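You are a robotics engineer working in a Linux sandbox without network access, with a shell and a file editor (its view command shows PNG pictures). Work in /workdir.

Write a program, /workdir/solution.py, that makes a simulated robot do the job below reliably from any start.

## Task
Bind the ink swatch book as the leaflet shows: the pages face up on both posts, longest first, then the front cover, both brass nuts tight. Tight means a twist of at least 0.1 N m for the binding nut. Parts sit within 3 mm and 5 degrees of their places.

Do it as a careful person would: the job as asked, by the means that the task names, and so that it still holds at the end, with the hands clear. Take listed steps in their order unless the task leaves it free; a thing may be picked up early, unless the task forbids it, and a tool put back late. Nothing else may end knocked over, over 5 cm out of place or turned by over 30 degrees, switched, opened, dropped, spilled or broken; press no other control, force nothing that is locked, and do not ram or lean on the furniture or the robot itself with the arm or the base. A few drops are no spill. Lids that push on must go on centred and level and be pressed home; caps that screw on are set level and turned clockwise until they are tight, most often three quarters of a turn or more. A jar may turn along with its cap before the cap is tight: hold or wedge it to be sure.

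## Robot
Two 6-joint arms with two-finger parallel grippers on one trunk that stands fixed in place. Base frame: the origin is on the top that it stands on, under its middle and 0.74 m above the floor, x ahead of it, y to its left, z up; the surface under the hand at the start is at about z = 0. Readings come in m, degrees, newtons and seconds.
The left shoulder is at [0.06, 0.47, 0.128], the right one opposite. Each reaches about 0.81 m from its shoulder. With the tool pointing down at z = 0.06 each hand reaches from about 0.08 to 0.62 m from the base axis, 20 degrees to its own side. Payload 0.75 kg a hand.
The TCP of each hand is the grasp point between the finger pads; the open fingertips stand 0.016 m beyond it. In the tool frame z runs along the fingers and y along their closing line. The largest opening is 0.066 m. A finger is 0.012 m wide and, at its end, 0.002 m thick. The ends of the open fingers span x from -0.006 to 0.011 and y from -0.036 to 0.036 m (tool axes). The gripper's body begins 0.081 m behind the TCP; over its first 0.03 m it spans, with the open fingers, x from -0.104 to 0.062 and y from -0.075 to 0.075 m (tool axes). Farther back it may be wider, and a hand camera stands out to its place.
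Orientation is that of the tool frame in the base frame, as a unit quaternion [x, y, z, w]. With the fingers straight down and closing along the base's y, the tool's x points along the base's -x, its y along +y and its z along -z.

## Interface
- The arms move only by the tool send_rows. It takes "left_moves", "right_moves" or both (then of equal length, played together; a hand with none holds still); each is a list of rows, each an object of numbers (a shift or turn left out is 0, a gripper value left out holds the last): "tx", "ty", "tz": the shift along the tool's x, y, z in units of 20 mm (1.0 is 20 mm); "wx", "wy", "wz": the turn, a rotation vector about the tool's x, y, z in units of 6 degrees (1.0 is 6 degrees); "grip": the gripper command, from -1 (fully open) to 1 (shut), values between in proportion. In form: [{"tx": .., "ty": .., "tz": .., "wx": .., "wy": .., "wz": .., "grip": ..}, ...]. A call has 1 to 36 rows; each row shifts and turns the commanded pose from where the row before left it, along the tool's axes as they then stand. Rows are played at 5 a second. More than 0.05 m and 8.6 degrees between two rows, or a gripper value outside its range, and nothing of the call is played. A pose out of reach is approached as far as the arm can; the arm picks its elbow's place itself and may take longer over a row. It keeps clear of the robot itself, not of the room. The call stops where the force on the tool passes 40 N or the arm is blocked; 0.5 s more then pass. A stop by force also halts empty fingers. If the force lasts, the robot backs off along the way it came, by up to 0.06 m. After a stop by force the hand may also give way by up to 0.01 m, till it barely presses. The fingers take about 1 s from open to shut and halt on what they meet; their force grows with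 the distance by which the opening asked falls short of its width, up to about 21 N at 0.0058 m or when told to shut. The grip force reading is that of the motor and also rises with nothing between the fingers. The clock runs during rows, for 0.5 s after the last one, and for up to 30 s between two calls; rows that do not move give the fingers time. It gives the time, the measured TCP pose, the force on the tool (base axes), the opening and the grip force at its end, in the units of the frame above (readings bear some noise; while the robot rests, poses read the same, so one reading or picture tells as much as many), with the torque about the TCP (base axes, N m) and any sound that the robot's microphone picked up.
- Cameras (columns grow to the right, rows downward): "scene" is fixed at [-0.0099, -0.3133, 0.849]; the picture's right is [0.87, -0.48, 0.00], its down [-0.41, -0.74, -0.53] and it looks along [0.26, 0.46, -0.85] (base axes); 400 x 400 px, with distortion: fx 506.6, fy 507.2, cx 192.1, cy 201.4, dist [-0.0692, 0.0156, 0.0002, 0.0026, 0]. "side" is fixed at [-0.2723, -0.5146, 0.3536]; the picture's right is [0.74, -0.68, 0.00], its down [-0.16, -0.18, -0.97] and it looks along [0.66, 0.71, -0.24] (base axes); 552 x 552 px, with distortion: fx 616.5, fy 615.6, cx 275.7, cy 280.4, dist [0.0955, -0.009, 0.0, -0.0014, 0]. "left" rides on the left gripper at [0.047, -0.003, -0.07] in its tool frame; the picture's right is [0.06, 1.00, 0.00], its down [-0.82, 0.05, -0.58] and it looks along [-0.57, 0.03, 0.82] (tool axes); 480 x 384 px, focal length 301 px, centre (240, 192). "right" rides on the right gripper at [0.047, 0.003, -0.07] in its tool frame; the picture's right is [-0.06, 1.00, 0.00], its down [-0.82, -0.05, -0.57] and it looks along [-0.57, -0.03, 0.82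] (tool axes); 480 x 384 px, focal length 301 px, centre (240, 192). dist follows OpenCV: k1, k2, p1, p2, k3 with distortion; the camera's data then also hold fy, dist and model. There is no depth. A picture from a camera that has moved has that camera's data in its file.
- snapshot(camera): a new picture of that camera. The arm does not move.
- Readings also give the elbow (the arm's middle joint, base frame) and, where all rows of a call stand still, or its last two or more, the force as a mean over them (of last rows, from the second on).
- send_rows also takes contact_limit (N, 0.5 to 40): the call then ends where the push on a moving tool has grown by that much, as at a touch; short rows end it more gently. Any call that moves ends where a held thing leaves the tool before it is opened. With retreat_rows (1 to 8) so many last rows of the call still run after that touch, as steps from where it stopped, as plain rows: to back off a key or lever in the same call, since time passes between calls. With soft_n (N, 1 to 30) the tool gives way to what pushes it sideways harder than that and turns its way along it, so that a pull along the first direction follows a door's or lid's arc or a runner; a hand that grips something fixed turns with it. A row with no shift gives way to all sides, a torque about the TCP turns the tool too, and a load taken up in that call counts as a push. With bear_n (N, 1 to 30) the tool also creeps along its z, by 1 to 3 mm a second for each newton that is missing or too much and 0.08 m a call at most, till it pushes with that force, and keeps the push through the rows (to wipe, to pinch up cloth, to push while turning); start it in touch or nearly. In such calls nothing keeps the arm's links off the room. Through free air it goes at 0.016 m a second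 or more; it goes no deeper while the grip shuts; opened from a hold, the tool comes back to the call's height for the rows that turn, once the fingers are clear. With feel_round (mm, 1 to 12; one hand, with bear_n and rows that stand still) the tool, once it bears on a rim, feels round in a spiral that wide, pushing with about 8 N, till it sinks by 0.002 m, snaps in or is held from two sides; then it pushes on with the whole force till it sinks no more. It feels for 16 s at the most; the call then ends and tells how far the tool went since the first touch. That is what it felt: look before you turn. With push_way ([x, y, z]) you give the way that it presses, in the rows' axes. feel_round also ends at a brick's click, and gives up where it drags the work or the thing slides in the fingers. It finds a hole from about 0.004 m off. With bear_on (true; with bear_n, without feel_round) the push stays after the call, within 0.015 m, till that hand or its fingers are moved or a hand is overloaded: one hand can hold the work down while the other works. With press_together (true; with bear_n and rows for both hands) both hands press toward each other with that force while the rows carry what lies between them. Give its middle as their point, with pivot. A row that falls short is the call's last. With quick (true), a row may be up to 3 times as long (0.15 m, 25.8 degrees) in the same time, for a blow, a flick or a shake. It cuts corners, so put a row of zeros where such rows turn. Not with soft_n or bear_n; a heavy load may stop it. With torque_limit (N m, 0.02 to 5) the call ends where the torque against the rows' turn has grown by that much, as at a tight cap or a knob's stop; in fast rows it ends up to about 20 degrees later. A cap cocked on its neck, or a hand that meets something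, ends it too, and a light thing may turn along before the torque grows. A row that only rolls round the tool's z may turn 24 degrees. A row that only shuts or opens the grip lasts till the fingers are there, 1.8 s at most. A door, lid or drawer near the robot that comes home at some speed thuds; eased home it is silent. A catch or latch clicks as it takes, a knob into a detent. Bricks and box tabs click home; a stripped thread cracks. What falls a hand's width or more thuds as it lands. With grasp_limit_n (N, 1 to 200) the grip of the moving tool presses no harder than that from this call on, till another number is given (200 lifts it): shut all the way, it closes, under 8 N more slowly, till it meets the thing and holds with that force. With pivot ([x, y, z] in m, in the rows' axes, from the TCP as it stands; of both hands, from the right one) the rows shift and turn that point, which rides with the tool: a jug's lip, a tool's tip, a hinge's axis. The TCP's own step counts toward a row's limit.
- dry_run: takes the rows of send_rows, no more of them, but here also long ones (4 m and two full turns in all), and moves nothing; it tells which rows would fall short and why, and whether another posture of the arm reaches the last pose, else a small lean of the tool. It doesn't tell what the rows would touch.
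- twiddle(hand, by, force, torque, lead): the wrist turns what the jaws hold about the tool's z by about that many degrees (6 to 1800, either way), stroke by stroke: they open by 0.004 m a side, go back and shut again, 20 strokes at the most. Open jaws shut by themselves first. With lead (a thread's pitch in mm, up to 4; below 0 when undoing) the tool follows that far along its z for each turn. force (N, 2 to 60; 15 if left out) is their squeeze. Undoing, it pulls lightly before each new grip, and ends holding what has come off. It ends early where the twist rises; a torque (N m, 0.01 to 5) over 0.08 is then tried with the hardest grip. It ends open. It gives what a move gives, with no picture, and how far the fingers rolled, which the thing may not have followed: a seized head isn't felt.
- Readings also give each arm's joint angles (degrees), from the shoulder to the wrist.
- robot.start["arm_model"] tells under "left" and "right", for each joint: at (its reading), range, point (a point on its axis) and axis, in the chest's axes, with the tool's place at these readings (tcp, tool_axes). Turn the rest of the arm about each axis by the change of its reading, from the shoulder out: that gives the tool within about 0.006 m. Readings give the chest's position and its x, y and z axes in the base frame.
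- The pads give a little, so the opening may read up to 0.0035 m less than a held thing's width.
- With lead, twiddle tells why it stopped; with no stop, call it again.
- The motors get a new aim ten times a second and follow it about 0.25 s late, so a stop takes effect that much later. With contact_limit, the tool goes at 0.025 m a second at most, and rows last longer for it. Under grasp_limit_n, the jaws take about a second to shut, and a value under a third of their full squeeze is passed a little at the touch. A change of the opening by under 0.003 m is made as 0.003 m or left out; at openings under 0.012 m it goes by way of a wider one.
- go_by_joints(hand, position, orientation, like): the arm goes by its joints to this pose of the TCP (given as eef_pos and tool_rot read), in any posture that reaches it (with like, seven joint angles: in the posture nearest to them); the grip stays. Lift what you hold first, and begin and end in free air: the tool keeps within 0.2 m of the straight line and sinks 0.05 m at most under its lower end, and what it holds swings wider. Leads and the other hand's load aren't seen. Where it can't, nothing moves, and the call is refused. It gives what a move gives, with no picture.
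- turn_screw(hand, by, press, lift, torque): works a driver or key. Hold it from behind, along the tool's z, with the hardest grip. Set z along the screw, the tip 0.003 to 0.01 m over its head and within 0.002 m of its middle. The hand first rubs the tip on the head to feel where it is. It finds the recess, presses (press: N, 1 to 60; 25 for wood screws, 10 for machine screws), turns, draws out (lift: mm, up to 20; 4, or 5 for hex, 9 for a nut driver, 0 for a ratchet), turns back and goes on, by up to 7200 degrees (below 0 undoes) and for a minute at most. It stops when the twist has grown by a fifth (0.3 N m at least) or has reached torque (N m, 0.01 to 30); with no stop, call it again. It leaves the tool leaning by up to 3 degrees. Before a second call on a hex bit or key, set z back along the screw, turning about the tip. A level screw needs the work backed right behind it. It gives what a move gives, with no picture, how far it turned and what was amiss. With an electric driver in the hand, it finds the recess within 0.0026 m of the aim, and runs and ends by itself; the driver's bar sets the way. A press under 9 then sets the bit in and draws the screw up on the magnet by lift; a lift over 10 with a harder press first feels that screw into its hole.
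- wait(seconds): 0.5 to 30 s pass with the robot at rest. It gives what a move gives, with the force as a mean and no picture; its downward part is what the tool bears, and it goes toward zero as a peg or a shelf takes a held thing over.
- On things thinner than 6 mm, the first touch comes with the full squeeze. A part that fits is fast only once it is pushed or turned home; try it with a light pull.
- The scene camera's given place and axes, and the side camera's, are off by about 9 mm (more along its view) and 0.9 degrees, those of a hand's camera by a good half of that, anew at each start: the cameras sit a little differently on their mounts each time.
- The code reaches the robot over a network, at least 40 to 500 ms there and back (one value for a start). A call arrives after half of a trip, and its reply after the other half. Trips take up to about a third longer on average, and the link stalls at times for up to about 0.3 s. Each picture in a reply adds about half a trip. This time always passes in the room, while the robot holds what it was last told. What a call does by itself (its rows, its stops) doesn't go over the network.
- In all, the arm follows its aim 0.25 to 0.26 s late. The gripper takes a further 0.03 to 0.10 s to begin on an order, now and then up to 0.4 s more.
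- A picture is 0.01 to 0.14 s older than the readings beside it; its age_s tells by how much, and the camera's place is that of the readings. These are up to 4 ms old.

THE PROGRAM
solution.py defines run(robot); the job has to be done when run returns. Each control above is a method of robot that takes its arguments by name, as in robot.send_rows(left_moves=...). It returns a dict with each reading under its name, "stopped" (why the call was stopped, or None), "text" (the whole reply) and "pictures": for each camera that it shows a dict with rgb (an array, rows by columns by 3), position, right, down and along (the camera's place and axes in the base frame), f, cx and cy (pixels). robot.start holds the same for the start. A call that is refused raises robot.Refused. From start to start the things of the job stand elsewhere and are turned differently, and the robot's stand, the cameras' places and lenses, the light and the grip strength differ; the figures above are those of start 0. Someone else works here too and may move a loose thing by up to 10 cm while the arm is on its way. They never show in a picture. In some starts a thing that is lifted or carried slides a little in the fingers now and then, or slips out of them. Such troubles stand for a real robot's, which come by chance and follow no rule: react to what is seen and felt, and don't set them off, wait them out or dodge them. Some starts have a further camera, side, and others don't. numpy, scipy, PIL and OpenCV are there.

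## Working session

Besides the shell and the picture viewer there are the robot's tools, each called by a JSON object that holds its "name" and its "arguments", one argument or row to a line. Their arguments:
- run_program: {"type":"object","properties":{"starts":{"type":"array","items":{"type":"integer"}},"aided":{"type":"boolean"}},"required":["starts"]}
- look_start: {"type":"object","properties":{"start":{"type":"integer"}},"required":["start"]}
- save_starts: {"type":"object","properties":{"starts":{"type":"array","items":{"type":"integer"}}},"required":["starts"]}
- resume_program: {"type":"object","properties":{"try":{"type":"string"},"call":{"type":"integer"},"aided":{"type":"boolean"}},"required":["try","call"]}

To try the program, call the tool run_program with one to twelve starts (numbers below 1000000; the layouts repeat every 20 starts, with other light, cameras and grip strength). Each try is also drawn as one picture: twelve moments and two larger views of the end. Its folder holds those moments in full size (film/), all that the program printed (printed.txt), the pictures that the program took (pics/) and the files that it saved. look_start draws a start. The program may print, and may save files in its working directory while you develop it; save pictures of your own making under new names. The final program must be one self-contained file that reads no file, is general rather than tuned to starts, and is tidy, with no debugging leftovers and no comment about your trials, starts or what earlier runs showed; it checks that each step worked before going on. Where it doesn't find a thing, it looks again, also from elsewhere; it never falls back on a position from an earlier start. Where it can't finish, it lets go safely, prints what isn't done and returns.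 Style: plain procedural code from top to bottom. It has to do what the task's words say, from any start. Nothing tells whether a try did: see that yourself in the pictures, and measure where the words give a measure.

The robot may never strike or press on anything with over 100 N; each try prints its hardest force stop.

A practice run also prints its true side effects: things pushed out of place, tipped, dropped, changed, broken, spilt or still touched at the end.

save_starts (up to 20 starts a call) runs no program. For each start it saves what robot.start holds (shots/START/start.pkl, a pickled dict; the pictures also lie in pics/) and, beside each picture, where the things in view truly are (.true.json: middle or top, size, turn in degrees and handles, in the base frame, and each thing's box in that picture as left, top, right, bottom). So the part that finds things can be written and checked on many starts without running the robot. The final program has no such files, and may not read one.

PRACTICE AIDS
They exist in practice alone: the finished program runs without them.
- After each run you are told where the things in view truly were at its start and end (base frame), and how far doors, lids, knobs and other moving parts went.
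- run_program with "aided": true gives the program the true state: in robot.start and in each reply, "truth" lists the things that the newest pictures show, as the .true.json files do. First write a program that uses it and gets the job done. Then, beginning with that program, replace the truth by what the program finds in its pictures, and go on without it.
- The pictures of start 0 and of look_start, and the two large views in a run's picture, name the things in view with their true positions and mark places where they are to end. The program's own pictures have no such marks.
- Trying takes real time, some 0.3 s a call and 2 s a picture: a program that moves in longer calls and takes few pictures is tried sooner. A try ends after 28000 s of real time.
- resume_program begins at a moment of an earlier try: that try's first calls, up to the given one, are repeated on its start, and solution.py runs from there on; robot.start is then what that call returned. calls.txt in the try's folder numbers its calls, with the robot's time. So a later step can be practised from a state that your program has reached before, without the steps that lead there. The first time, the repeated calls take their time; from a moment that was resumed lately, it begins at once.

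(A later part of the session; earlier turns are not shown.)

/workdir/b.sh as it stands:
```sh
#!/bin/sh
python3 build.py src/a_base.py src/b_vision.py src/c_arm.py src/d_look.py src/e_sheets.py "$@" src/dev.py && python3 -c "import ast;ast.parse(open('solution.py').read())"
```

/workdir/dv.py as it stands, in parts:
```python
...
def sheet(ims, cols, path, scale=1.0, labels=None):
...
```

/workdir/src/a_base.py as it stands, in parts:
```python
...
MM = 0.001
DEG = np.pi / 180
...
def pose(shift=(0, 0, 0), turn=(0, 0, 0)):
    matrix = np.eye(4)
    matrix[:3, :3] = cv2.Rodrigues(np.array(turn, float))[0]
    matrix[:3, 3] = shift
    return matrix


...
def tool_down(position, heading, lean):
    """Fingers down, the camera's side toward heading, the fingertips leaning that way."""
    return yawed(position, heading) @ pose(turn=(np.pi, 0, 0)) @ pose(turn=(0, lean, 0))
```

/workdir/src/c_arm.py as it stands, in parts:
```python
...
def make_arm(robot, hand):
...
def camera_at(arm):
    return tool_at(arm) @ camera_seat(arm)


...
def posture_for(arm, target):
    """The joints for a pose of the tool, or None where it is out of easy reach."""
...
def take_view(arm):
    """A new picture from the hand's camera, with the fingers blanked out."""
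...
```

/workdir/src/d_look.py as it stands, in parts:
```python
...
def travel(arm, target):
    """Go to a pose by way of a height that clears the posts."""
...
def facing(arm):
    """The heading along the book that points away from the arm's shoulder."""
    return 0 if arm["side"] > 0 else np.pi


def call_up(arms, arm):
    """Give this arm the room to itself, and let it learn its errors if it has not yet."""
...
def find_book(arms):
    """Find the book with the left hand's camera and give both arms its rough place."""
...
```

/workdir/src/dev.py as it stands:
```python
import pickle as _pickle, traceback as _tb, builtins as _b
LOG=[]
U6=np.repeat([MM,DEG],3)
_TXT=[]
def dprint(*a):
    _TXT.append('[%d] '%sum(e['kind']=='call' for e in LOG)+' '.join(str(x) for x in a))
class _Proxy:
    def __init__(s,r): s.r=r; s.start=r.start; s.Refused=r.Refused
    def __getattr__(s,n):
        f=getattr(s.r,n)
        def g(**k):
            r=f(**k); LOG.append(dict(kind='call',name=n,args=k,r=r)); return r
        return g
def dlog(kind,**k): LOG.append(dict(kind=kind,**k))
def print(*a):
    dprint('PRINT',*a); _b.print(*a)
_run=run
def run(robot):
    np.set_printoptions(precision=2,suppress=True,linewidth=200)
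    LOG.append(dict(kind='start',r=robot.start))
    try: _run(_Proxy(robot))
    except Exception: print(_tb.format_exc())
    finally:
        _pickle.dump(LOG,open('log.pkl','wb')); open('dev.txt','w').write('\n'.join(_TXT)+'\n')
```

```bash
cd /workdir && cat > c20.py <<'EOF'
import pickle,sys
from dv import *
ims=[];lab=[]
for r in ['012_start0','012_start5']:
    L=pickle.load(open(f'runs/{r}/log.pkl','rb'))
    k=0
    for e in L:
        if e['kind']=='call':
            k+=1
            if e['name']=='snapshot':
                for h,p in e['r']['pictures'].items():
                    ims.append(p['rgb']);lab.append(f'{r[-1]} {k} {h}')
print(len(ims),lab)
sheet(ims,8,'v/a.png',0.5,lab)
EOF
python3 c20.py; grep -v "score\|see" runs/012_start0/dev.txt | head -60
```

```text
48 ['0 3 left', '0 5 left', '0 7 left', '0 9 left', '0 11 left', '0 13 left', '0 15 left', '0 17 left', '0 19 left', '0 21 left', '0 24 left', '0 27 left', '0 30 left', '0 33 left', '0 36 left', '0 39 left', '0 42 left', '0 45 left', '0 48 left', '0 51 left', '0 54 left', '0 57 left', '5 3 left', '5 5 left', '5 7 left', '5 9 left', '5 11 left', '5 13 left', '5 15 left', '5 17 left', '5 19 left', '5 21 left', '5 24 left', '5 27 left', '5 30 left', '5 33 left', '5 36 left', '5 39 left', '5 42 left', '5 44 left', '5 47 left', '5 51 left', '5 53 left', '5 55 left', '5 58 left', '5 61 left', '5 64 left', '5 67 left']
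[3] left jig 62 1.0 228 0.69 [-44.54 -19.62   1.5   -3.42  -2.74   2.67]
[5] left jig 62 1.0 138 0.83 [ 0.82  0.71 -0.12  0.02 -0.2   0.05]
[7] left jig 39 0.98 108 0.92 [-0.45 -2.92 -0.74  0.01  0.21  0.08]
[9] left jig 36 0.97 99 0.72 [ 1.31 -1.3  -0.23  0.15  0.3  -0.02]
[11] left jig 28 1.0 117 0.68 [-0.85  0.09  0.03  0.28  0.27  0.03]
[13] left jig 46 1.0 96 0.96 [-0.16  0.19  0.11  0.02 -0.06  0.01]
[15] left jig 31 1.0 85 0.57 [-0.52 -0.06 -0.05  0.02  0.01 -0.09]
[17] left jig 31 1.0 84 0.93 [-0.36 -0.13  0.09 -0.05  0.1  -0.02]
[17] fingers 1.0 [ 0.25 -0.9   1.48] [-0.07 -0.2  -0.12]
[17] ERR off [ 0.    0.05  0.21 -3.97  1.25 -1.02] seat [0.04 0.02 0.04] [ 0.19 -0.11  0.  ] sag [-0.01  0.13 -0.48 -0.22]
[19] FOUND cover [-87.58  81.47  10.8 ] -89.27562729996463
[21] FOUND purple [-211.38  -39.98   -2.62] -3.1940107154333788
[21] FOUND blue [-207.59  -34.72   11.46] -2.9174875271268843
[21] FOUND yellow [-199.33  153.04   13.38] 3.2475252383942417
[21] FOUND red [-191.81   60.57   15.78] -1.090506134393043
[21] ===== purple left
[27] FOUND purple [-211.01  -40.17   -2.48] -3.2371258226036366
[27] ===== purple left
[33] FOUND purple [-210.98  -40.04   -2.26] -3.275346175352466
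[33] ===== purple left
[39] FOUND purple [-210.53  -39.92   -1.54] -3.34273669645547
[39] ===== purple left
[45] FOUND purple [-210.87  -40.13   -2.46] -3.2348560084191553
[45] ===== purple left
[51] FOUND purple [-210.92  -40.1    -2.07] -3.262458311939704
[51] ===== purple left
[57] FOUND purple [-210.76  -39.71   -1.73] -3.288511207387143
[57] PRINT Traceback (most recent call last):
  File "solution.py", line 920, in run
    try: _run(_Proxy(robot))
         ~~~~^^^^^^^^^^^^^^^
  File "solution.py", line 898, in run
    ~~~~~~~~~~^^^^^^^^^^^^^^^^^^
  File "solution.py", line 890, in bind_sheet
    raise Unfinished(f"the {name} sheet could not be put on the posts")
<run_path>.Unfinished: the purple sheet could not be put on the posts
```

View /workdir/start0/pics/000_scene.png

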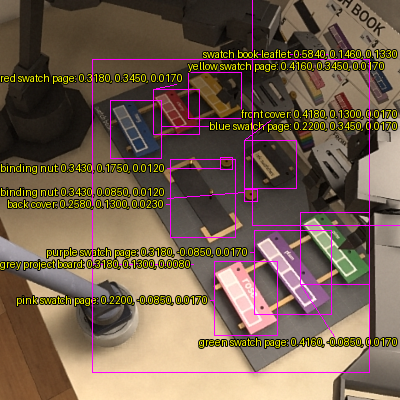

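View /workdir/v/a.png

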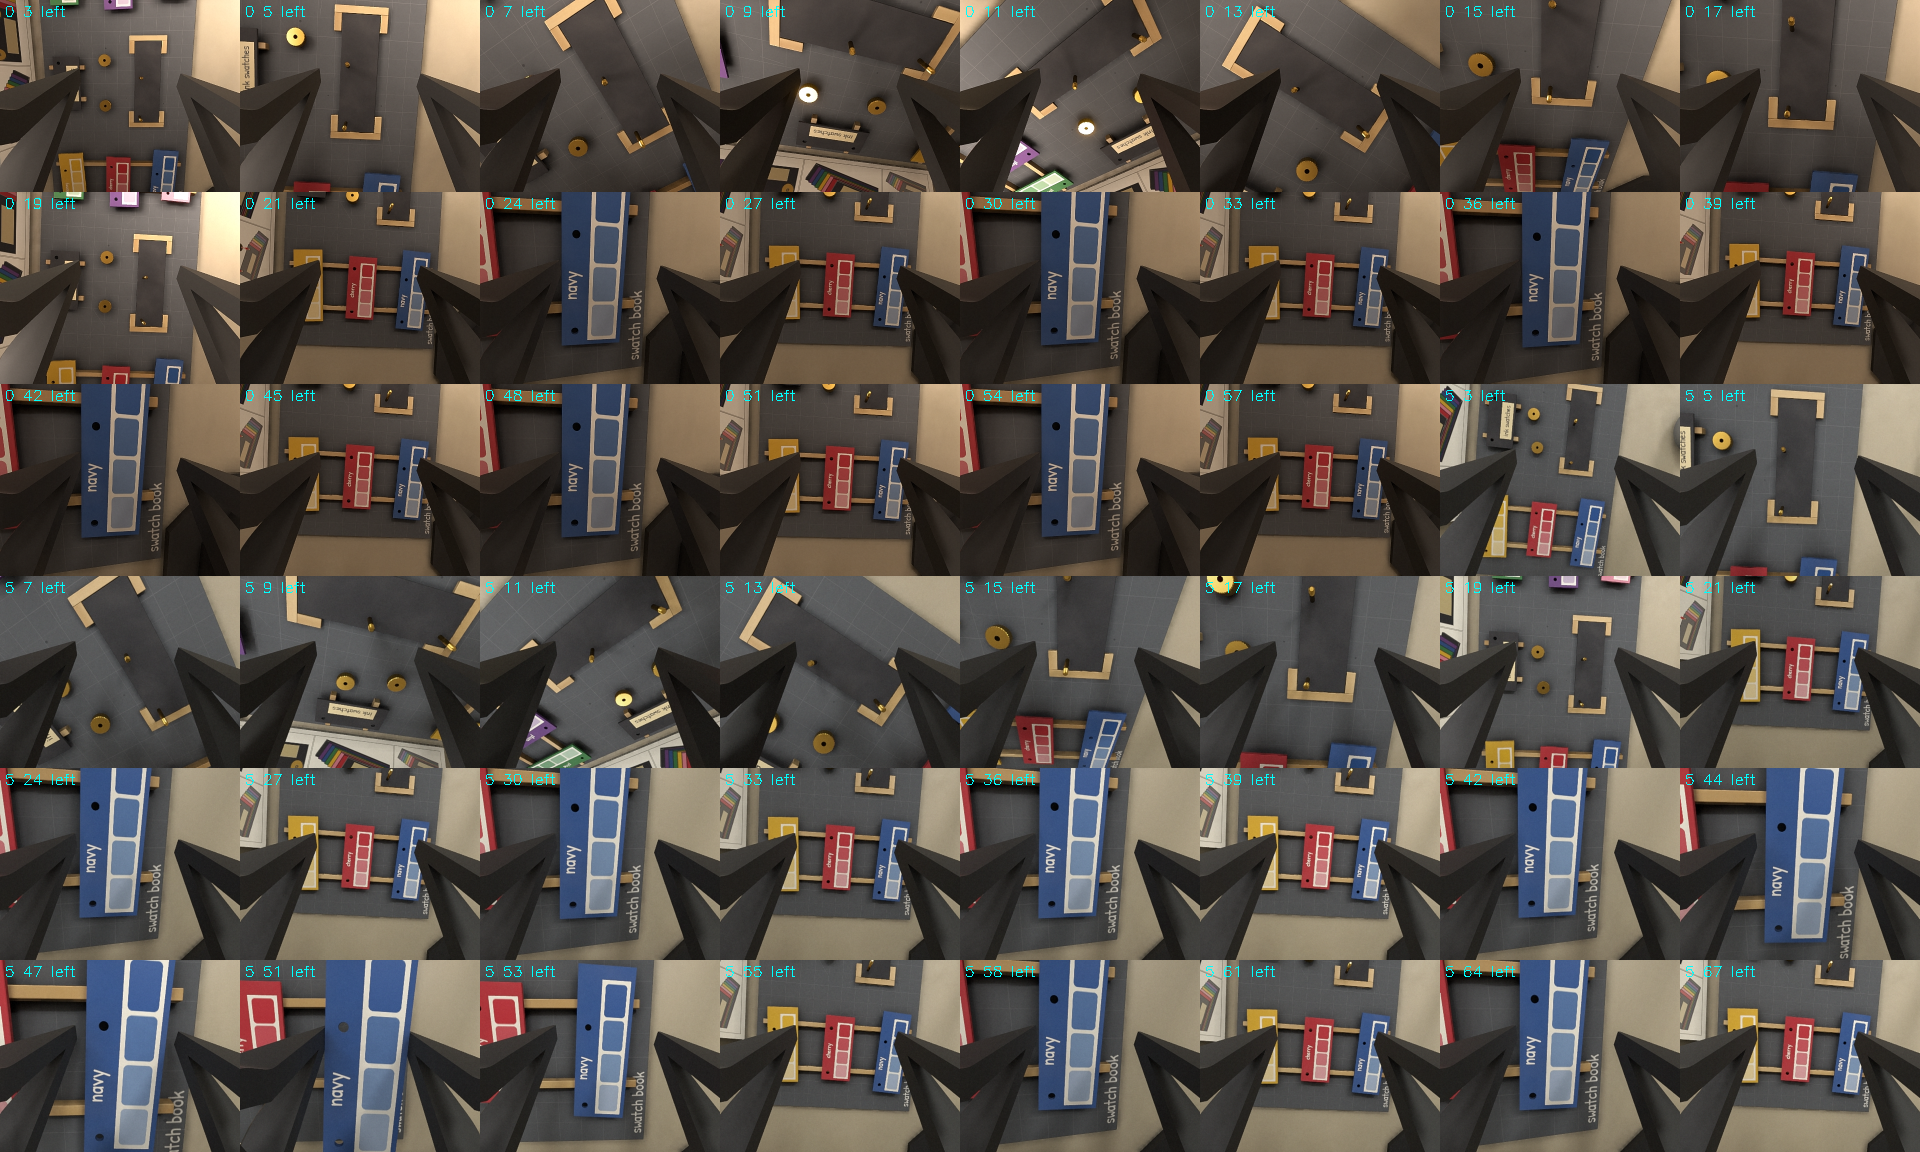

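```bash
cd /workdir && ls shots/3 shots/3/pics && python3 -c "
import json;d=json.load(open('shots/3/pics/000_right.true.json'));print(json.dumps(d)[:1500])"
```

```text
shots/3:
pics
start.pkl

shots/3/pics:
000_left.json
000_left.png
000_left.true.json
000_right.json
000_right.png
000_right.true.json
000_scene.json
000_scene.png
000_scene.true.json
000_side.json
000_side.png
000_side.true.json
{"time_s": 0.0, "things": [{"name": "purple swatch page", "centre": [0.368, -0.035, 0.017], "size": [0.156, 0.052, 0.003], "yaw": -88.0, "tilt": 0, "foot_top_z": [0.015, 0.018], "box": [190, 58, 378, 130]}, {"name": "blue swatch page", "centre": [0.27, 0.395, 0.017], "size": [0.148, 0.052, 0.003], "yaw": -93.0, "tilt": 0, "foot_top_z": [0.015, 0.018]}, {"name": "green swatch page", "centre": [0.466, -0.035, 0.017], "size": [0.14, 0.052, 0.003], "yaw": -89.0, "tilt": 0, "foot_top_z": [0.015, 0.018], "box": [210, 166, 348, 213]}, {"name": "yellow swatch page", "centre": [0.466, 0.395, 0.017], "size": [0.132, 0.052, 0.003], "yaw": -87.0, "tilt": 0, "foot_top_z": [0.015, 0.018]}, {"name": "pink swatch page", "centre": [0.27, -0.035, 0.017], "size": [0.124, 0.052, 0.003], "yaw": -92.0, "tilt": 0, "foot_top_z": [0.015, 0.018]}, {"name": "red swatch page", "centre": [0.368, 0.395, 0.017], "size": [0.116, 0.052, 0.003], "yaw": -91.0, "tilt": 0, "foot_top_z": [0.015, 0.018]}, {"name": "front cover", "centre": [0.468, 0.18, 0.017], "size": [0.106, 0.052, 0.003], "yaw": -90.0, "tilt": 0, "foot_top_z": [0.015, 0.018], "box": [454, 167, 480, 176]}, {"name": "binding nut", "centre": [0.393, 0.225, 0.012], "size": [0.024, 0.024, 0.012], "yaw": 90.0, "tilt": 0, "foot_top_z": [0.006, 0.018]}, {"name": "binding nut", "centre": [0.392, 0.145, 0.012], "size": [0.024, 0.024, 0.012], "yaw": 75.0, "tilt":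 0, "foot_top_z": [0.006, 0.018], "box": [462, 103, 480, 132]}, {"name": "back cover", "centre"
```

```bash
cd /workdir && cat > exp_survey.py <<'EOF'


def run(robot):
    arms = [make_arm(robot, hand) for hand in ("left", "right")]
    find_book(arms)
    for arm, spots in ((arms[0], ((-130, 60), (80, 110), (290, 60))), (arms[1], ((290, 60), (80, 110)))):
        call_up(arms, arm)
        for spot in spots:
            for back, lean, z in ((0.07, 33, 0.2), (0.12, 45, 0.18)):
                target = tool_down((*(np.array(spot) * MM - (back * arm["side"], 0)), z), facing(arm), lean * DEG)
                if posture_for(arm, target) is not None:
                    travel(arm, target)
                    view = take_view(arm)
                    dlog('lookout', view=dict(view, layers=None), camera=camera_at(arm), spot=spot, hand=arm['hand'], book=arm['book'] @ pose(arm['errors'][:3], arm['errors'][3:6]))
                    break
            else:
                dprint('no view', arm['hand'], spot)
EOF
./b.sh exp_survey.py
```

```text
(no output)
```

{"name": "run_program", "arguments": {
  "starts": [0,1,2,3,4,6,7,9]
}}

```text
start 0: the program ran to its end; ended at 63 s after 28 calls; force stops 0; side effects: none; picture: runs/013_start0/film.png
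truly, at the start (base frame, m): purple swatch page middle [0.318, -0.085, 0.017], turned -88.0 degrees; blue swatch page middle [0.22, 0.345, 0.017], turned -93.0 degrees; green swatch page middle [0.416, -0.085, 0.017], turned -89.0 degrees; yellow swatch page middle [0.416, 0.345, 0.017], turned -87.0 degrees; pink swatch page middle [0.22, -0.085, 0.017], turned -92.0 degrees; red swatch page middle [0.318, 0.345, 0.017], turned -91.0 degrees; front cover middle [0.418, 0.13, 0.017], turned -90.0 degrees; binding nut middle [0.343, 0.175, 0.012], turned 90.0 degrees; binding nut middle [0.343, 0.085, 0.012], turned 90.0 degrees; grey project board middle [0.318, 0.13, 0.008], turned -90.0 degrees; back cover middle [0.258, 0.13, 0.023], turned -90.0 degrees; swatch book leaflet middle [0.584, 0.146, 0.133], turned -90.0 degrees
truly, at the end (base frame, m): purple swatch page middle [0.318, -0.085, 0.017], turned -88.0 degrees; blue swatch page middle [0.22, 0.345, 0.017], turned -93.0 degrees; green swatch page middle [0.416, -0.085, 0.017], turned -89.0 degrees; yellow swatch page middle [0.416, 0.345, 0.017], turned -87.0 degrees; pink swatch page middle [0.22, -0.085, 0.017], turned -92.0 degrees; red swatch page middle [0.318, 0.345, 0.017], turned -91.0 degrees; front cover middle [0.418, 0.13, 0.017], turned -90.0 degrees; binding nut middle [0.343, 0.175, 0.012], turned 90.0 degrees; binding nut middle [0.343, 0.085, 0.012], turned 90.0 degrees; back cover middle [0.258, 0.13, 0.023], turned -90.0 degrees; grey project board middle [0.318, 0.13, 0.008], turned -90.0 degrees; swatch book leaflet middle [0.584, 0.146, 0.133], turned -90.0 degrees
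Traceback (most recent call last):
  File "solution.py", line 928, in run
    try: _run(_Proxy(robot))
         ~~~~^^^^^^^^^^^^^^^
  File "solution.py", line 897, in run
    call_up(arms, arm)
    ~~~~~~~^^^^^^^^^^^
  File "solution.py", line 584, in call_up
    calibrate(arm)
    ~~~~~~~~~^^^^^
  File "solution.py", line 641, in calibrate
    raise Unfinished(f"the {arm['hand']} hand could not see the back cover well")
<run_path>.Unfinished: the right hand could not see the back cover well

start 1: the program ran to its end; ended at 71 s after 34 calls; force stops 0; side effects: none; picture: runs/013_start1/film.png
truly, at the start (base frame, m): purple swatch page middle [0.318, -0.085, 0.017], turned -88.0 degrees; blue swatch page middle [0.22, 0.345, 0.017], turned -93.0 degrees; green swatch page middle [0.416, -0.085, 0.017], turned -89.0 degrees; yellow swatch page middle [0.416, 0.345, 0.017], turned -87.0 degrees; pink swatch page middle [0.22, -0.085, 0.017], turned -92.0 degrees; red swatch page middle [0.318, 0.345, 0.017], turned -91.0 degrees; front cover middle [0.418, 0.13, 0.017], turned -90.0 degrees; binding nut middle [0.343, 0.175, 0.012], turned 90.0 degrees; binding nut middle [0.342, 0.077, 0.012], turned -166.0 degrees; grey project board middle [0.318, 0.13, 0.008], turned -90.0 degrees; swatch book leaflet middle [0.582, 0.151, 0.133], turned -90.0 degrees; back cover middle [0.258, 0.13, 0.023], turned -90.0 degrees
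truly, at the end (base frame, m): purple swatch page middle [0.318, -0.085, 0.017], turned -88.0 degrees; blue swatch page middle [0.22, 0.345, 0.017], turned -93.0 degrees; green swatch page middle [0.416, -0.085, 0.017], turned -89.0 degrees; yellow swatch page middle [0.416, 0.345, 0.017], turned -87.0 degrees; pink swatch page middle [0.22, -0.085, 0.017], turned -92.0 degrees; red swatch page middle [0.318, 0.345, 0.017], turned -91.0 degrees; front cover middle [0.418, 0.13, 0.017], turned -90.0 degrees; binding nut middle [0.343, 0.175, 0.012], turned 90.0 degrees; binding nut middle [0.342, 0.077, 0.012], turned -166.0 degrees; grey project board middle [0.318, 0.13, 0.008], turned -90.0 degrees; back cover middle [0.258, 0.13, 0.023], turned -90.0 degrees; swatch book leaflet middle [0.582, 0.151, 0.133], turned -90.0 degrees

start 2: the program ran to its end; ended at 84 s after 38 calls; force stops 0; side effects: none; picture: runs/013_start2/film.png
truly, at the start (base frame, m): purple swatch page middle [0.318, -0.135, 0.017], turned -88.0 degrees; blue swatch page middle [0.22, 0.295, 0.017], turned -93.0 degrees; green swatch page middle [0.416, -0.135, 0.017], turned -89.0 degrees; yellow swatch page middle [0.416, 0.295, 0.017], turned -87.0 degrees; pink swatch page middle [0.22, -0.135, 0.017], turned -92.0 degrees; red swatch page middle [0.318, 0.295, 0.017], turned -91.0 degrees; front cover middle [0.418, 0.08, 0.017], turned -90.0 degrees; binding nut middle [0.343, 0.125, 0.012], turned 90.0 degrees; binding nut middle [0.343, 0.035, 0.012], turned 90.0 degrees; grey project board middle [0.318, 0.08, 0.008], turned -90.0 degrees; back cover middle [0.258, 0.08, 0.023], turned -90.0 degrees; swatch book leaflet middle [0.586, 0.08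, 0.133], turned -90.0 degrees
truly, at the end (base frame, m): purple swatch page middle [0.318, -0.135, 0.017], turned -88.0 degrees; blue swatch page middle [0.22, 0.295, 0.017], turned -93.0 degrees; green swatch page middle [0.416, -0.135, 0.017], turned -89.0 degrees; yellow swatch page middle [0.416, 0.295, 0.017], turned -87.0 degrees; pink swatch page middle [0.22, -0.135, 0.017], turned -92.0 degrees; red swatch page middle [0.318, 0.295, 0.017], turned -91.0 degrees; front cover middle [0.418, 0.08, 0.017], turned -90.0 degrees; binding nut middle [0.343, 0.125, 0.012], turned 90.0 degrees; binding nut middle [0.343, 0.035, 0.012], turned 90.0 degrees; grey project board middle [0.318, 0.08, 0.008], turned -90.0 degrees; back cover middle [0.258, 0.08, 0.023], turned -90.0 degrees; swatch book leaflet middle [0.586, 0.08, 0.133], turned -90.0 degrees

start 3: the program ran to its end; ended at 64 s after 26 calls; force stops 0; side effects: none; picture: runs/013_start3/film.png
truly, at the start (base frame, m): purple swatch page middle [0.368, -0.035, 0.017], turned -88.0 degrees; blue swatch page middle [0.27, 0.395, 0.017], turned -93.0 degrees; green swatch page middle [0.466, -0.035, 0.017], turned -89.0 degrees; yellow swatch page middle [0.466, 0.395, 0.017], turned -87.0 degrees; pink swatch page middle [0.27, -0.035, 0.017], turned -92.0 degrees; red swatch page middle [0.368, 0.395, 0.017], turned -91.0 degrees; front cover middle [0.468, 0.18, 0.017], turned -90.0 degrees; binding nut middle [0.393, 0.225, 0.012], turned 90.0 degrees; binding nut middle [0.392, 0.145, 0.012], turned 75.0 degrees; back cover middle [0.308, 0.18, 0.023], turned -90.0 degrees; grey project board middle [0.368, 0.18, 0.008], turned -90.0 degrees; swatch book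 leaflet middle [0.636, 0.18, 0.133], turned -90.0 degrees
truly, at the end (base frame, m): purple swatch page middle [0.368, -0.035, 0.017], turned -88.0 degrees; blue swatch page middle [0.27, 0.395, 0.017], turned -93.0 degrees; green swatch page middle [0.466, -0.035, 0.017], turned -89.0 degrees; yellow swatch page middle [0.466, 0.395, 0.017], turned -87.0 degrees; pink swatch page middle [0.27, -0.035, 0.017], turned -92.0 degrees; red swatch page middle [0.368, 0.395, 0.017], turned -91.0 degrees; front cover middle [0.468, 0.18, 0.017], turned -90.0 degrees; binding nut middle [0.393, 0.225, 0.012], turned 90.0 degrees; binding nut middle [0.392, 0.145, 0.012], turned 75.0 degrees; back cover middle [0.308, 0.18, 0.023], turned -90.0 degrees; grey project board middle [0.368, 0.18, 0.008], turned -90.0 degrees; swatch book leaflet middle [0.636, 0.18, 0.133], turned -90.0 degrees
Traceback (most recent call last):
  File "solution.py", line 928, in run
    try: _run(_Proxy(robot))
         ~~~~^^^^^^^^^^^^^^^
  File "solution.py", line 897, in run
    call_up(arms, arm)
    ~~~~~~~^^^^^^^^^^^
  File "solution.py", line 584, in call_up
    calibrate(arm)
    ~~~~~~~~~^^^^^
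  File "solution.py", line 641, in calibrate
    raise Unfinished(f"the {arm['hand']} hand could not see the back cover well")
<run_path>.Unfinished: the right hand could not see the back cover well

start 4: the program ran to its end; ended at 68 s after 34 calls; force stops 0; side effects: none; picture: runs/013_start4/film.png
truly, at the start (base frame, m): purple swatch page middle [0.368, -0.135, 0.017], turned -88.0 degrees; blue swatch page middle [0.27, 0.295, 0.017], turned -93.0 degrees; green swatch page middle [0.466, -0.135, 0.017], turned -89.0 degrees; yellow swatch page middle [0.466, 0.295, 0.017], turned -87.0 degrees; pink swatch page middle [0.27, -0.135, 0.017], turned -92.0 degrees; red swatch page middle [0.368, 0.295, 0.017], turned -91.0 degrees; front cover middle [0.468, 0.08, 0.017], turned -90.0 degrees; binding nut middle [0.38, 0.131, 0.012], turned 63.0 degrees; binding nut middle [0.393, 0.035, 0.012], turned 90.0 degrees; back cover middle [0.308, 0.08, 0.023], turned -90.0 degrees; grey project board middle [0.368, 0.08, 0.008], turned -90.0 degrees; swatch book leaflet middle [0.633, 0.079, 0.133], turned -90.0 degrees
truly, at the end (base frame, m): purple swatch page middle [0.368, -0.135, 0.017], turned -88.0 degrees; blue swatch page middle [0.27, 0.295, 0.017], turned -93.0 degrees; green swatch page middle [0.466, -0.135, 0.017], turned -89.0 degrees; yellow swatch page middle [0.466, 0.295, 0.017], turned -87.0 degrees; pink swatch page middle [0.27, -0.135, 0.017], turned -92.0 degrees; red swatch page middle [0.368, 0.295, 0.017], turned -91.0 degrees; front cover middle [0.468, 0.08, 0.017], turned -90.0 degrees; binding nut middle [0.38, 0.131, 0.012], turned 63.0 degrees; binding nut middle [0.393, 0.035, 0.012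], turned 90.0 degrees; grey project board middle [0.368, 0.08, 0.008], turned -90.0 degrees; back cover middle [0.308, 0.08, 0.023], turned -90.0 degrees; swatch book leaflet middle [0.633, 0.079, 0.133], turned -90.0 degrees

start 6: the program ran to its end; ended at 68 s after 34 calls; force stops 0; side effects: none; picture: runs/013_start6/film.png
truly, at the start (base frame, m): purple swatch page middle [0.318, -0.085, 0.017], turned -88.0 degrees; blue swatch page middle [0.22, 0.345, 0.017], turned -93.0 degrees; green swatch page middle [0.416, -0.085, 0.017], turned -89.0 degrees; yellow swatch page middle [0.416, 0.345, 0.017], turned -87.0 degrees; pink swatch page middle [0.22, -0.085, 0.017], turned -92.0 degrees; red swatch page middle [0.318, 0.345, 0.017], turned -91.0 degrees; front cover middle [0.418, 0.13, 0.017], turned -90.0 degrees; binding nut middle [0.343, 0.175, 0.012], turned 90.0 degrees; binding nut middle [0.363, 0.088, 0.012], turned -50.0 degrees; grey project board middle [0.318, 0.13, 0.008], turned -90.0 degrees; back cover middle [0.258, 0.13, 0.023], turned -90.0 degrees; swatch book leaflet middle [0.586, 0.13, 0.133], turned -90.0 degrees
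truly, at the end (base frame, m): purple swatch page middle [0.318, -0.085, 0.017], turned -88.0 degrees; blue swatch page middle [0.22, 0.345, 0.017], turned -93.0 degrees; green swatch page middle [0.416, -0.085, 0.017], turned -89.0 degrees; yellow swatch page middle [0.416, 0.345, 0.017], turned -87.0 degrees; pink swatch page middle [0.22, -0.085, 0.017], turned -92.0 degrees; red swatch page middle [0.318, 0.345, 0.017], turned -91.0 degrees; front cover middle [0.418, 0.13, 0.017], turned -90.0 degrees; binding nut middle [0.343, 0.175, 0.012], turned 90.0 degrees; binding nut middle [0.363, 0.088, 0.012], turned -50.0 degrees; grey project board middle [0.318, 0.13, 0.008], turned -90.0 degrees; back cover middle [0.258, 0.13, 0.023], turned -90.0 degrees; swatch book leaflet middle [0.586, 0.13, 0.133], turned -90.0 degrees

start 7: the program ran to its end; ended at 74 s after 34 calls; force stops 0; side effects: none; picture: runs/013_start7/film.png
truly, at the start (base frame, m): purple swatch page middle [0.368, -0.135, 0.017], turned -88.0 degrees; blue swatch page middle [0.27, 0.295, 0.017], turned -93.0 degrees; green swatch page middle [0.466, -0.135, 0.017], turned -89.0 degrees; yellow swatch page middle [0.466, 0.295, 0.017], turned -87.0 degrees; pink swatch page middle [0.27, -0.135, 0.017], turned -92.0 degrees; red swatch page middle [0.368, 0.295, 0.017], turned -91.0 degrees; front cover middle [0.468, 0.08, 0.017], turned -90.0 degrees; binding nut middle [0.393, 0.125, 0.012], turned 90.0 degrees; binding nut middle [0.385, 0.057, 0.012], turned -142.0 degrees; back cover middle [0.308, 0.08, 0.023], turned -90.0 degrees; grey project board middle [0.368, 0.08, 0.008], turned -90.0 degrees; swatch book leaflet middle [0.636, 0.08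, 0.133], turned -90.0 degrees
truly, at the end (base frame, m): purple swatch page middle [0.368, -0.135, 0.017], turned -88.0 degrees; blue swatch page middle [0.27, 0.295, 0.017], turned -93.0 degrees; green swatch page middle [0.466, -0.135, 0.017], turned -89.0 degrees; yellow swatch page middle [0.466, 0.295, 0.017], turned -87.0 degrees; pink swatch page middle [0.27, -0.135, 0.017], turned -92.0 degrees; red swatch page middle [0.368, 0.295, 0.017], turned -91.0 degrees; front cover middle [0.468, 0.08, 0.017], turned -90.0 degrees; binding nut middle [0.393, 0.125, 0.012], turned 90.0 degrees; binding nut middle [0.385, 0.057, 0.012], turned -142.0 degrees; grey project board middle [0.368, 0.08, 0.008], turned -90.0 degrees; back cover middle [0.308, 0.08, 0.023], turned -90.0 degrees; swatch book leaflet middle [0.636, 0.08, 0.133], turned -90.0 degrees

start 9: the program ran to its end; ended at 58 s after 28 calls; force stops 0; side effects: none; picture: runs/013_start9/film.png
truly, at the start (base frame, m): purple swatch page middle [0.318, -0.085, 0.017], turned -88.0 degrees; blue swatch page middle [0.22, 0.345, 0.017], turned -93.0 degrees; green swatch page middle [0.416, -0.085, 0.017], turned -89.0 degrees; yellow swatch page middle [0.416, 0.345, 0.017], turned -87.0 degrees; pink swatch page middle [0.22, -0.085, 0.017], turned -92.0 degrees; red swatch page middle [0.318, 0.345, 0.017], turned -91.0 degrees; front cover middle [0.418, 0.13, 0.017], turned -90.0 degrees; binding nut middle [0.343, 0.175, 0.012], turned 90.0 degrees; binding nut middle [0.354, 0.073, 0.012], turned -103.0 degrees; grey project board middle [0.318, 0.13, 0.008], turned -90.0 degrees; back cover middle [0.258, 0.13, 0.023], turned -90.0 degrees; swatch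 book leaflet middle [0.584, 0.121, 0.133], turned -90.0 degrees
truly, at the end (base frame, m): purple swatch page middle [0.318, -0.085, 0.017], turned -88.0 degrees; blue swatch page middle [0.22, 0.345, 0.017], turned -93.0 degrees; green swatch page middle [0.416, -0.085, 0.017], turned -89.0 degrees; yellow swatch page middle [0.416, 0.345, 0.017], turned -87.0 degrees; pink swatch page middle [0.22, -0.085, 0.017], turned -92.0 degrees; red swatch page middle [0.318, 0.345, 0.017], turned -91.0 degrees; front cover middle [0.418, 0.13, 0.017], turned -90.0 degrees; binding nut middle [0.343, 0.175, 0.012], turned 90.0 degrees; binding nut middle [0.354, 0.073, 0.012], turned -103.0 degrees; back cover middle [0.258, 0.13, 0.023], turned -90.0 degrees; grey project board middle [0.318, 0.13, 0.008], turned -90.0 degrees; swatch book leaflet middle [0.584, 0.121, 0.133], turned -90.0 degrees
Traceback (most recent call last):
  File "solution.py", line 928, in run
    try: _run(_Proxy(robot))
         ~~~~^^^^^^^^^^^^^^^
  File "solution.py", line 897, in run
    call_up(arms, arm)
    ~~~~~~~^^^^^^^^^^^
  File "solution.py", line 584, in call_up
    calibrate(arm)
    ~~~~~~~~~^^^^^
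  File "solution.py", line 641, in calibrate
    raise Unfinished(f"the {arm['hand']} hand could not see the back cover well")
<run_path>.Unfinished: the right hand could not see the back cover well
```

```bash
cd /workdir && for s in 0 1 2 3 4 6 7 9; do echo "== $s"; grep "right\|fingers\|ERR\|no view" runs/013_start$s/dev.txt | grep -v "File\|raise\|Unfin"; done
cat > c21.py <<'EOF'
import pickle,sys
from dv import *
ims=[];lab=[]
for s in [0,1,2,3,4,6,7,9]:
    L=pickle.load(open(f'runs/013_start{s}/log.pkl','rb'))
    for e in L:
        if e['kind']=='lookout':
            ims.append(e['view']['picture']['rgb']);lab.append(f"{s} {e['hand']} {e['spot']}")
sheet(ims,7,'v/a.png',0.55,lab)
EOF
python3 c21.py
```

```text
== 0
[17] fingers 1.0 [ 0.23 -0.85  1.22] [-0.07 -0.18 -0.09]
[17] ERR off [ 0.    0.07  0.34 -3.97  1.16 -1.14] seat [0.04 0.01 0.03] [ 0.16 -0.11  0.  ] sag [ 0.12  0.21  0.01 -0.52]
[26] right jig 62 1.0 146 0.91 [  7.04  -3.83 -10.45   2.11  -3.44  -0.51]
[28] right jig 31 1.0 77 0.91 [-1.56  0.73  0.6  -0.04 -0.1   0.12]
== 1
[17] fingers 1.0 [ 0.75 -0.49  0.25] [-0.08 -0.54  0.34]
[17] ERR off [-0.   -0.34  0.41  2.39  0.79 -0.31] seat [0.05 0.01 0.02] [ 0.22 -0.11  0.  ] sag [-0.07 -0.24  0.55 -0.07]
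[26] right jig 61 0.98 135 0.91 [-18.87  -2.64   1.2    0.93   1.88   1.46]
[28] right jig 31 1.0 84 0.54 [ 1.19 -0.32  0.49  0.11  0.46  1.08]
[30] right jig 31 1.0 73 0.85 [-0.33 -0.44 -0.25 -0.2   0.12  0.03]
[30] fingers 1.0 [0.43 0.4  0.51] [-0.04  0.14  0.02]
[30] ERR off [ 0.    0.25 -0.43 -2.47 -1.67  1.06] seat [-0. -0.  0.] [-0.03 -0.    0.  ] sag [-0.05 -0.21 -0.15 -1.47]
== 2
[17] fingers 1.0 [ 0.51 -0.49  0.1 ] [-0.11 -0.3  -0.11]
[17] ERR off [ 0.    0.07 -0.23 -2.12  0.52 -1.1 ] seat [0.05 0.03 0.02] [ 0.25 -0.15  0.  ] sag [ 0.1  -0.13 -0.33  0.19]
[26] right jig 61 0.98 153 0.88 [  2.53 -10.31  -7.77   0.34   1.33  -2.59]
[28] right jig 39 1.0 105 0.88 [-4.23 -0.68  0.38  0.76 -0.11 -0.48]
[30] right jig 47 1.0 94 0.97 [-1.    0.54 -0.08 -0.05  0.    0.18]
[32] right jig 31 1.0 81 0.57 [ 0.32 -0.26 -0.59  0.2  -0.06  0.03]
[34] right jig 31 1.0 79 0.92 [ 0.26  0.45  0.15 -0.07 -0.05  0.02]
[34] fingers 1.0 [-0.57  0.02  1.01] [-0.06  0.4  -0.3 ]
[34] ERR off [-0.   -0.2  -0.05  0.38 -0.12 -3.07] seat [-0.    0.01  0.01] [-0.06 -0.02 -0.01] sag [-0.08 -0.19  0.06 -0.94]
== 3
[17] fingers 1.0 [ 0.7  -0.44  1.15] [ 0.07 -0.48  0.21]
[17] ERR off [-0.    0.11 -0.25  0.38 -1.81  6.37] seat [-0.    0.03  0.03] [ 0.24  0.02 -0.03] sag [-0.42 -0.08 -0.4  -0.52]
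[26] right jig 31 1.0 81 0.79 [13.73  3.78 -4.53 -0.44 -2.07 -1.54]
== 4
[17] fingers 1.0 [ 0.19 -0.39  0.69] [-0.02 -0.02 -0.42]
[17] ERR off [ 0.   -0.07  0.37 -0.57  1.44  1.17] seat [0.02 0.04 0.01] [ 0.22 -0.06 -0.01] sag [ 0.41 -0.23 -0.16 -0.24]
[26] right jig 56 0.98 123 0.84 [ 1.04  6.68 -1.92  0.73 -3.1   1.72]
[28] right jig 31 1.0 77 0.5 [ 0.58  1.07 -1.22  0.1  -0.01  0.03]
[30] right jig 31 1.0 77 0.88 [ 0.15 -0.62  0.07 -0.14  0.12  0.13]
[30] fingers 1.0 [-0.79 -1.71  0.35] [0.33 0.15 0.17]
[30] ERR off [-0.   -0.04 -0.45  2.35  0.47  1.  ] seat [-0.   -0.    0.01] [-0.    0.01  0.  ] sag [ 0.1  -0.08  0.6  -1.22]
== 6
[17] fingers 1.0 [ 0.25 -0.79  0.9 ] [-0.06 -0.21  0.1 ]
[17] ERR off [ 0.    0.18  0.41 -3.35  1.84 -1.53] seat [0.05 0.01 0.02] [ 0.07 -0.11  0.01] sag [ 0.01 -0.15  0.27  0.18]
[26] right jig 62 1.0 141 0.9 [-1.84 -8.75 -3.88 -0.69 -0.62  0.15]
[28] right jig 31 1.0 81 0.53 [-0.08 -1.58  0.61  0.26  0.27  0.03]
[30] right jig 31 1.0 78 0.86 [-0.4   0.71 -0.16  0.02  0.15 -0.05]
[30] fingers 1.0 [ 0.07 -1.53  1.57] [-0.16 -0.15  0.73]
[30] ERR off [ 0.    0.09  0.06 -0.18 -0.07  1.31] seat [ 0. -0.  0.] [-0.06 -0.04  0.01] sag [-0.11 -0.03  0.43 -1.14]
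== 7
[17] fingers 1.0 [ 0.21 -0.3   0.36] [-0.07 -0.15 -0.22]
[17] ERR off [-0.   -0.05 -0.29  4.12  1.59  0.25] seat [0.02 0.01 0.01] [ 0.2  -0.08 -0.  ] sag [ 0.18  0.11  0.32 -0.13]
[26] right jig 62 1.0 131 0.85 [-14.95  11.68  -4.97   1.52   0.18  -0.04]
[28] right jig 31 1.0 81 0.56 [ 0.11 -0.73  0.3   0.02 -0.69 -0.93]
[30] right jig 31 1.0 78 0.82 [-0.12 -0.47 -0.49 -0.06  0.11  0.01]
[30] fingers 1.0 [ 1.77 -0.28  1.53] [-0.14  0.15 -0.1 ]
[30] ERR off [-0.   -0.16 -0.23  1.6  -0.57 -2.79] seat [-0. -0.  0.] [-0.02  0.   -0.01] sag [-0.05 -0.22 -0.02 -0.46]
== 9
[17] fingers 1.0 [ 0.37 -0.58  1.22] [ 0.03 -0.33  0.03]
[17] ERR off [-0.   -0.1  -0.2   1.55  0.53 -0.33] seat [0.02 0.02 0.03] [ 0.2  -0.02  0.  ] sag [-0.3  -0.07  0.3  -0.74]
[26] right jig 62 1.0 151 0.9 [-23.47  -2.12  -8.19   2.41   3.34   1.33]
[28] right jig 31 1.0 81 0.84 [ 0.99 -1.03  0.01 -0.41  0.38  0.07]
```

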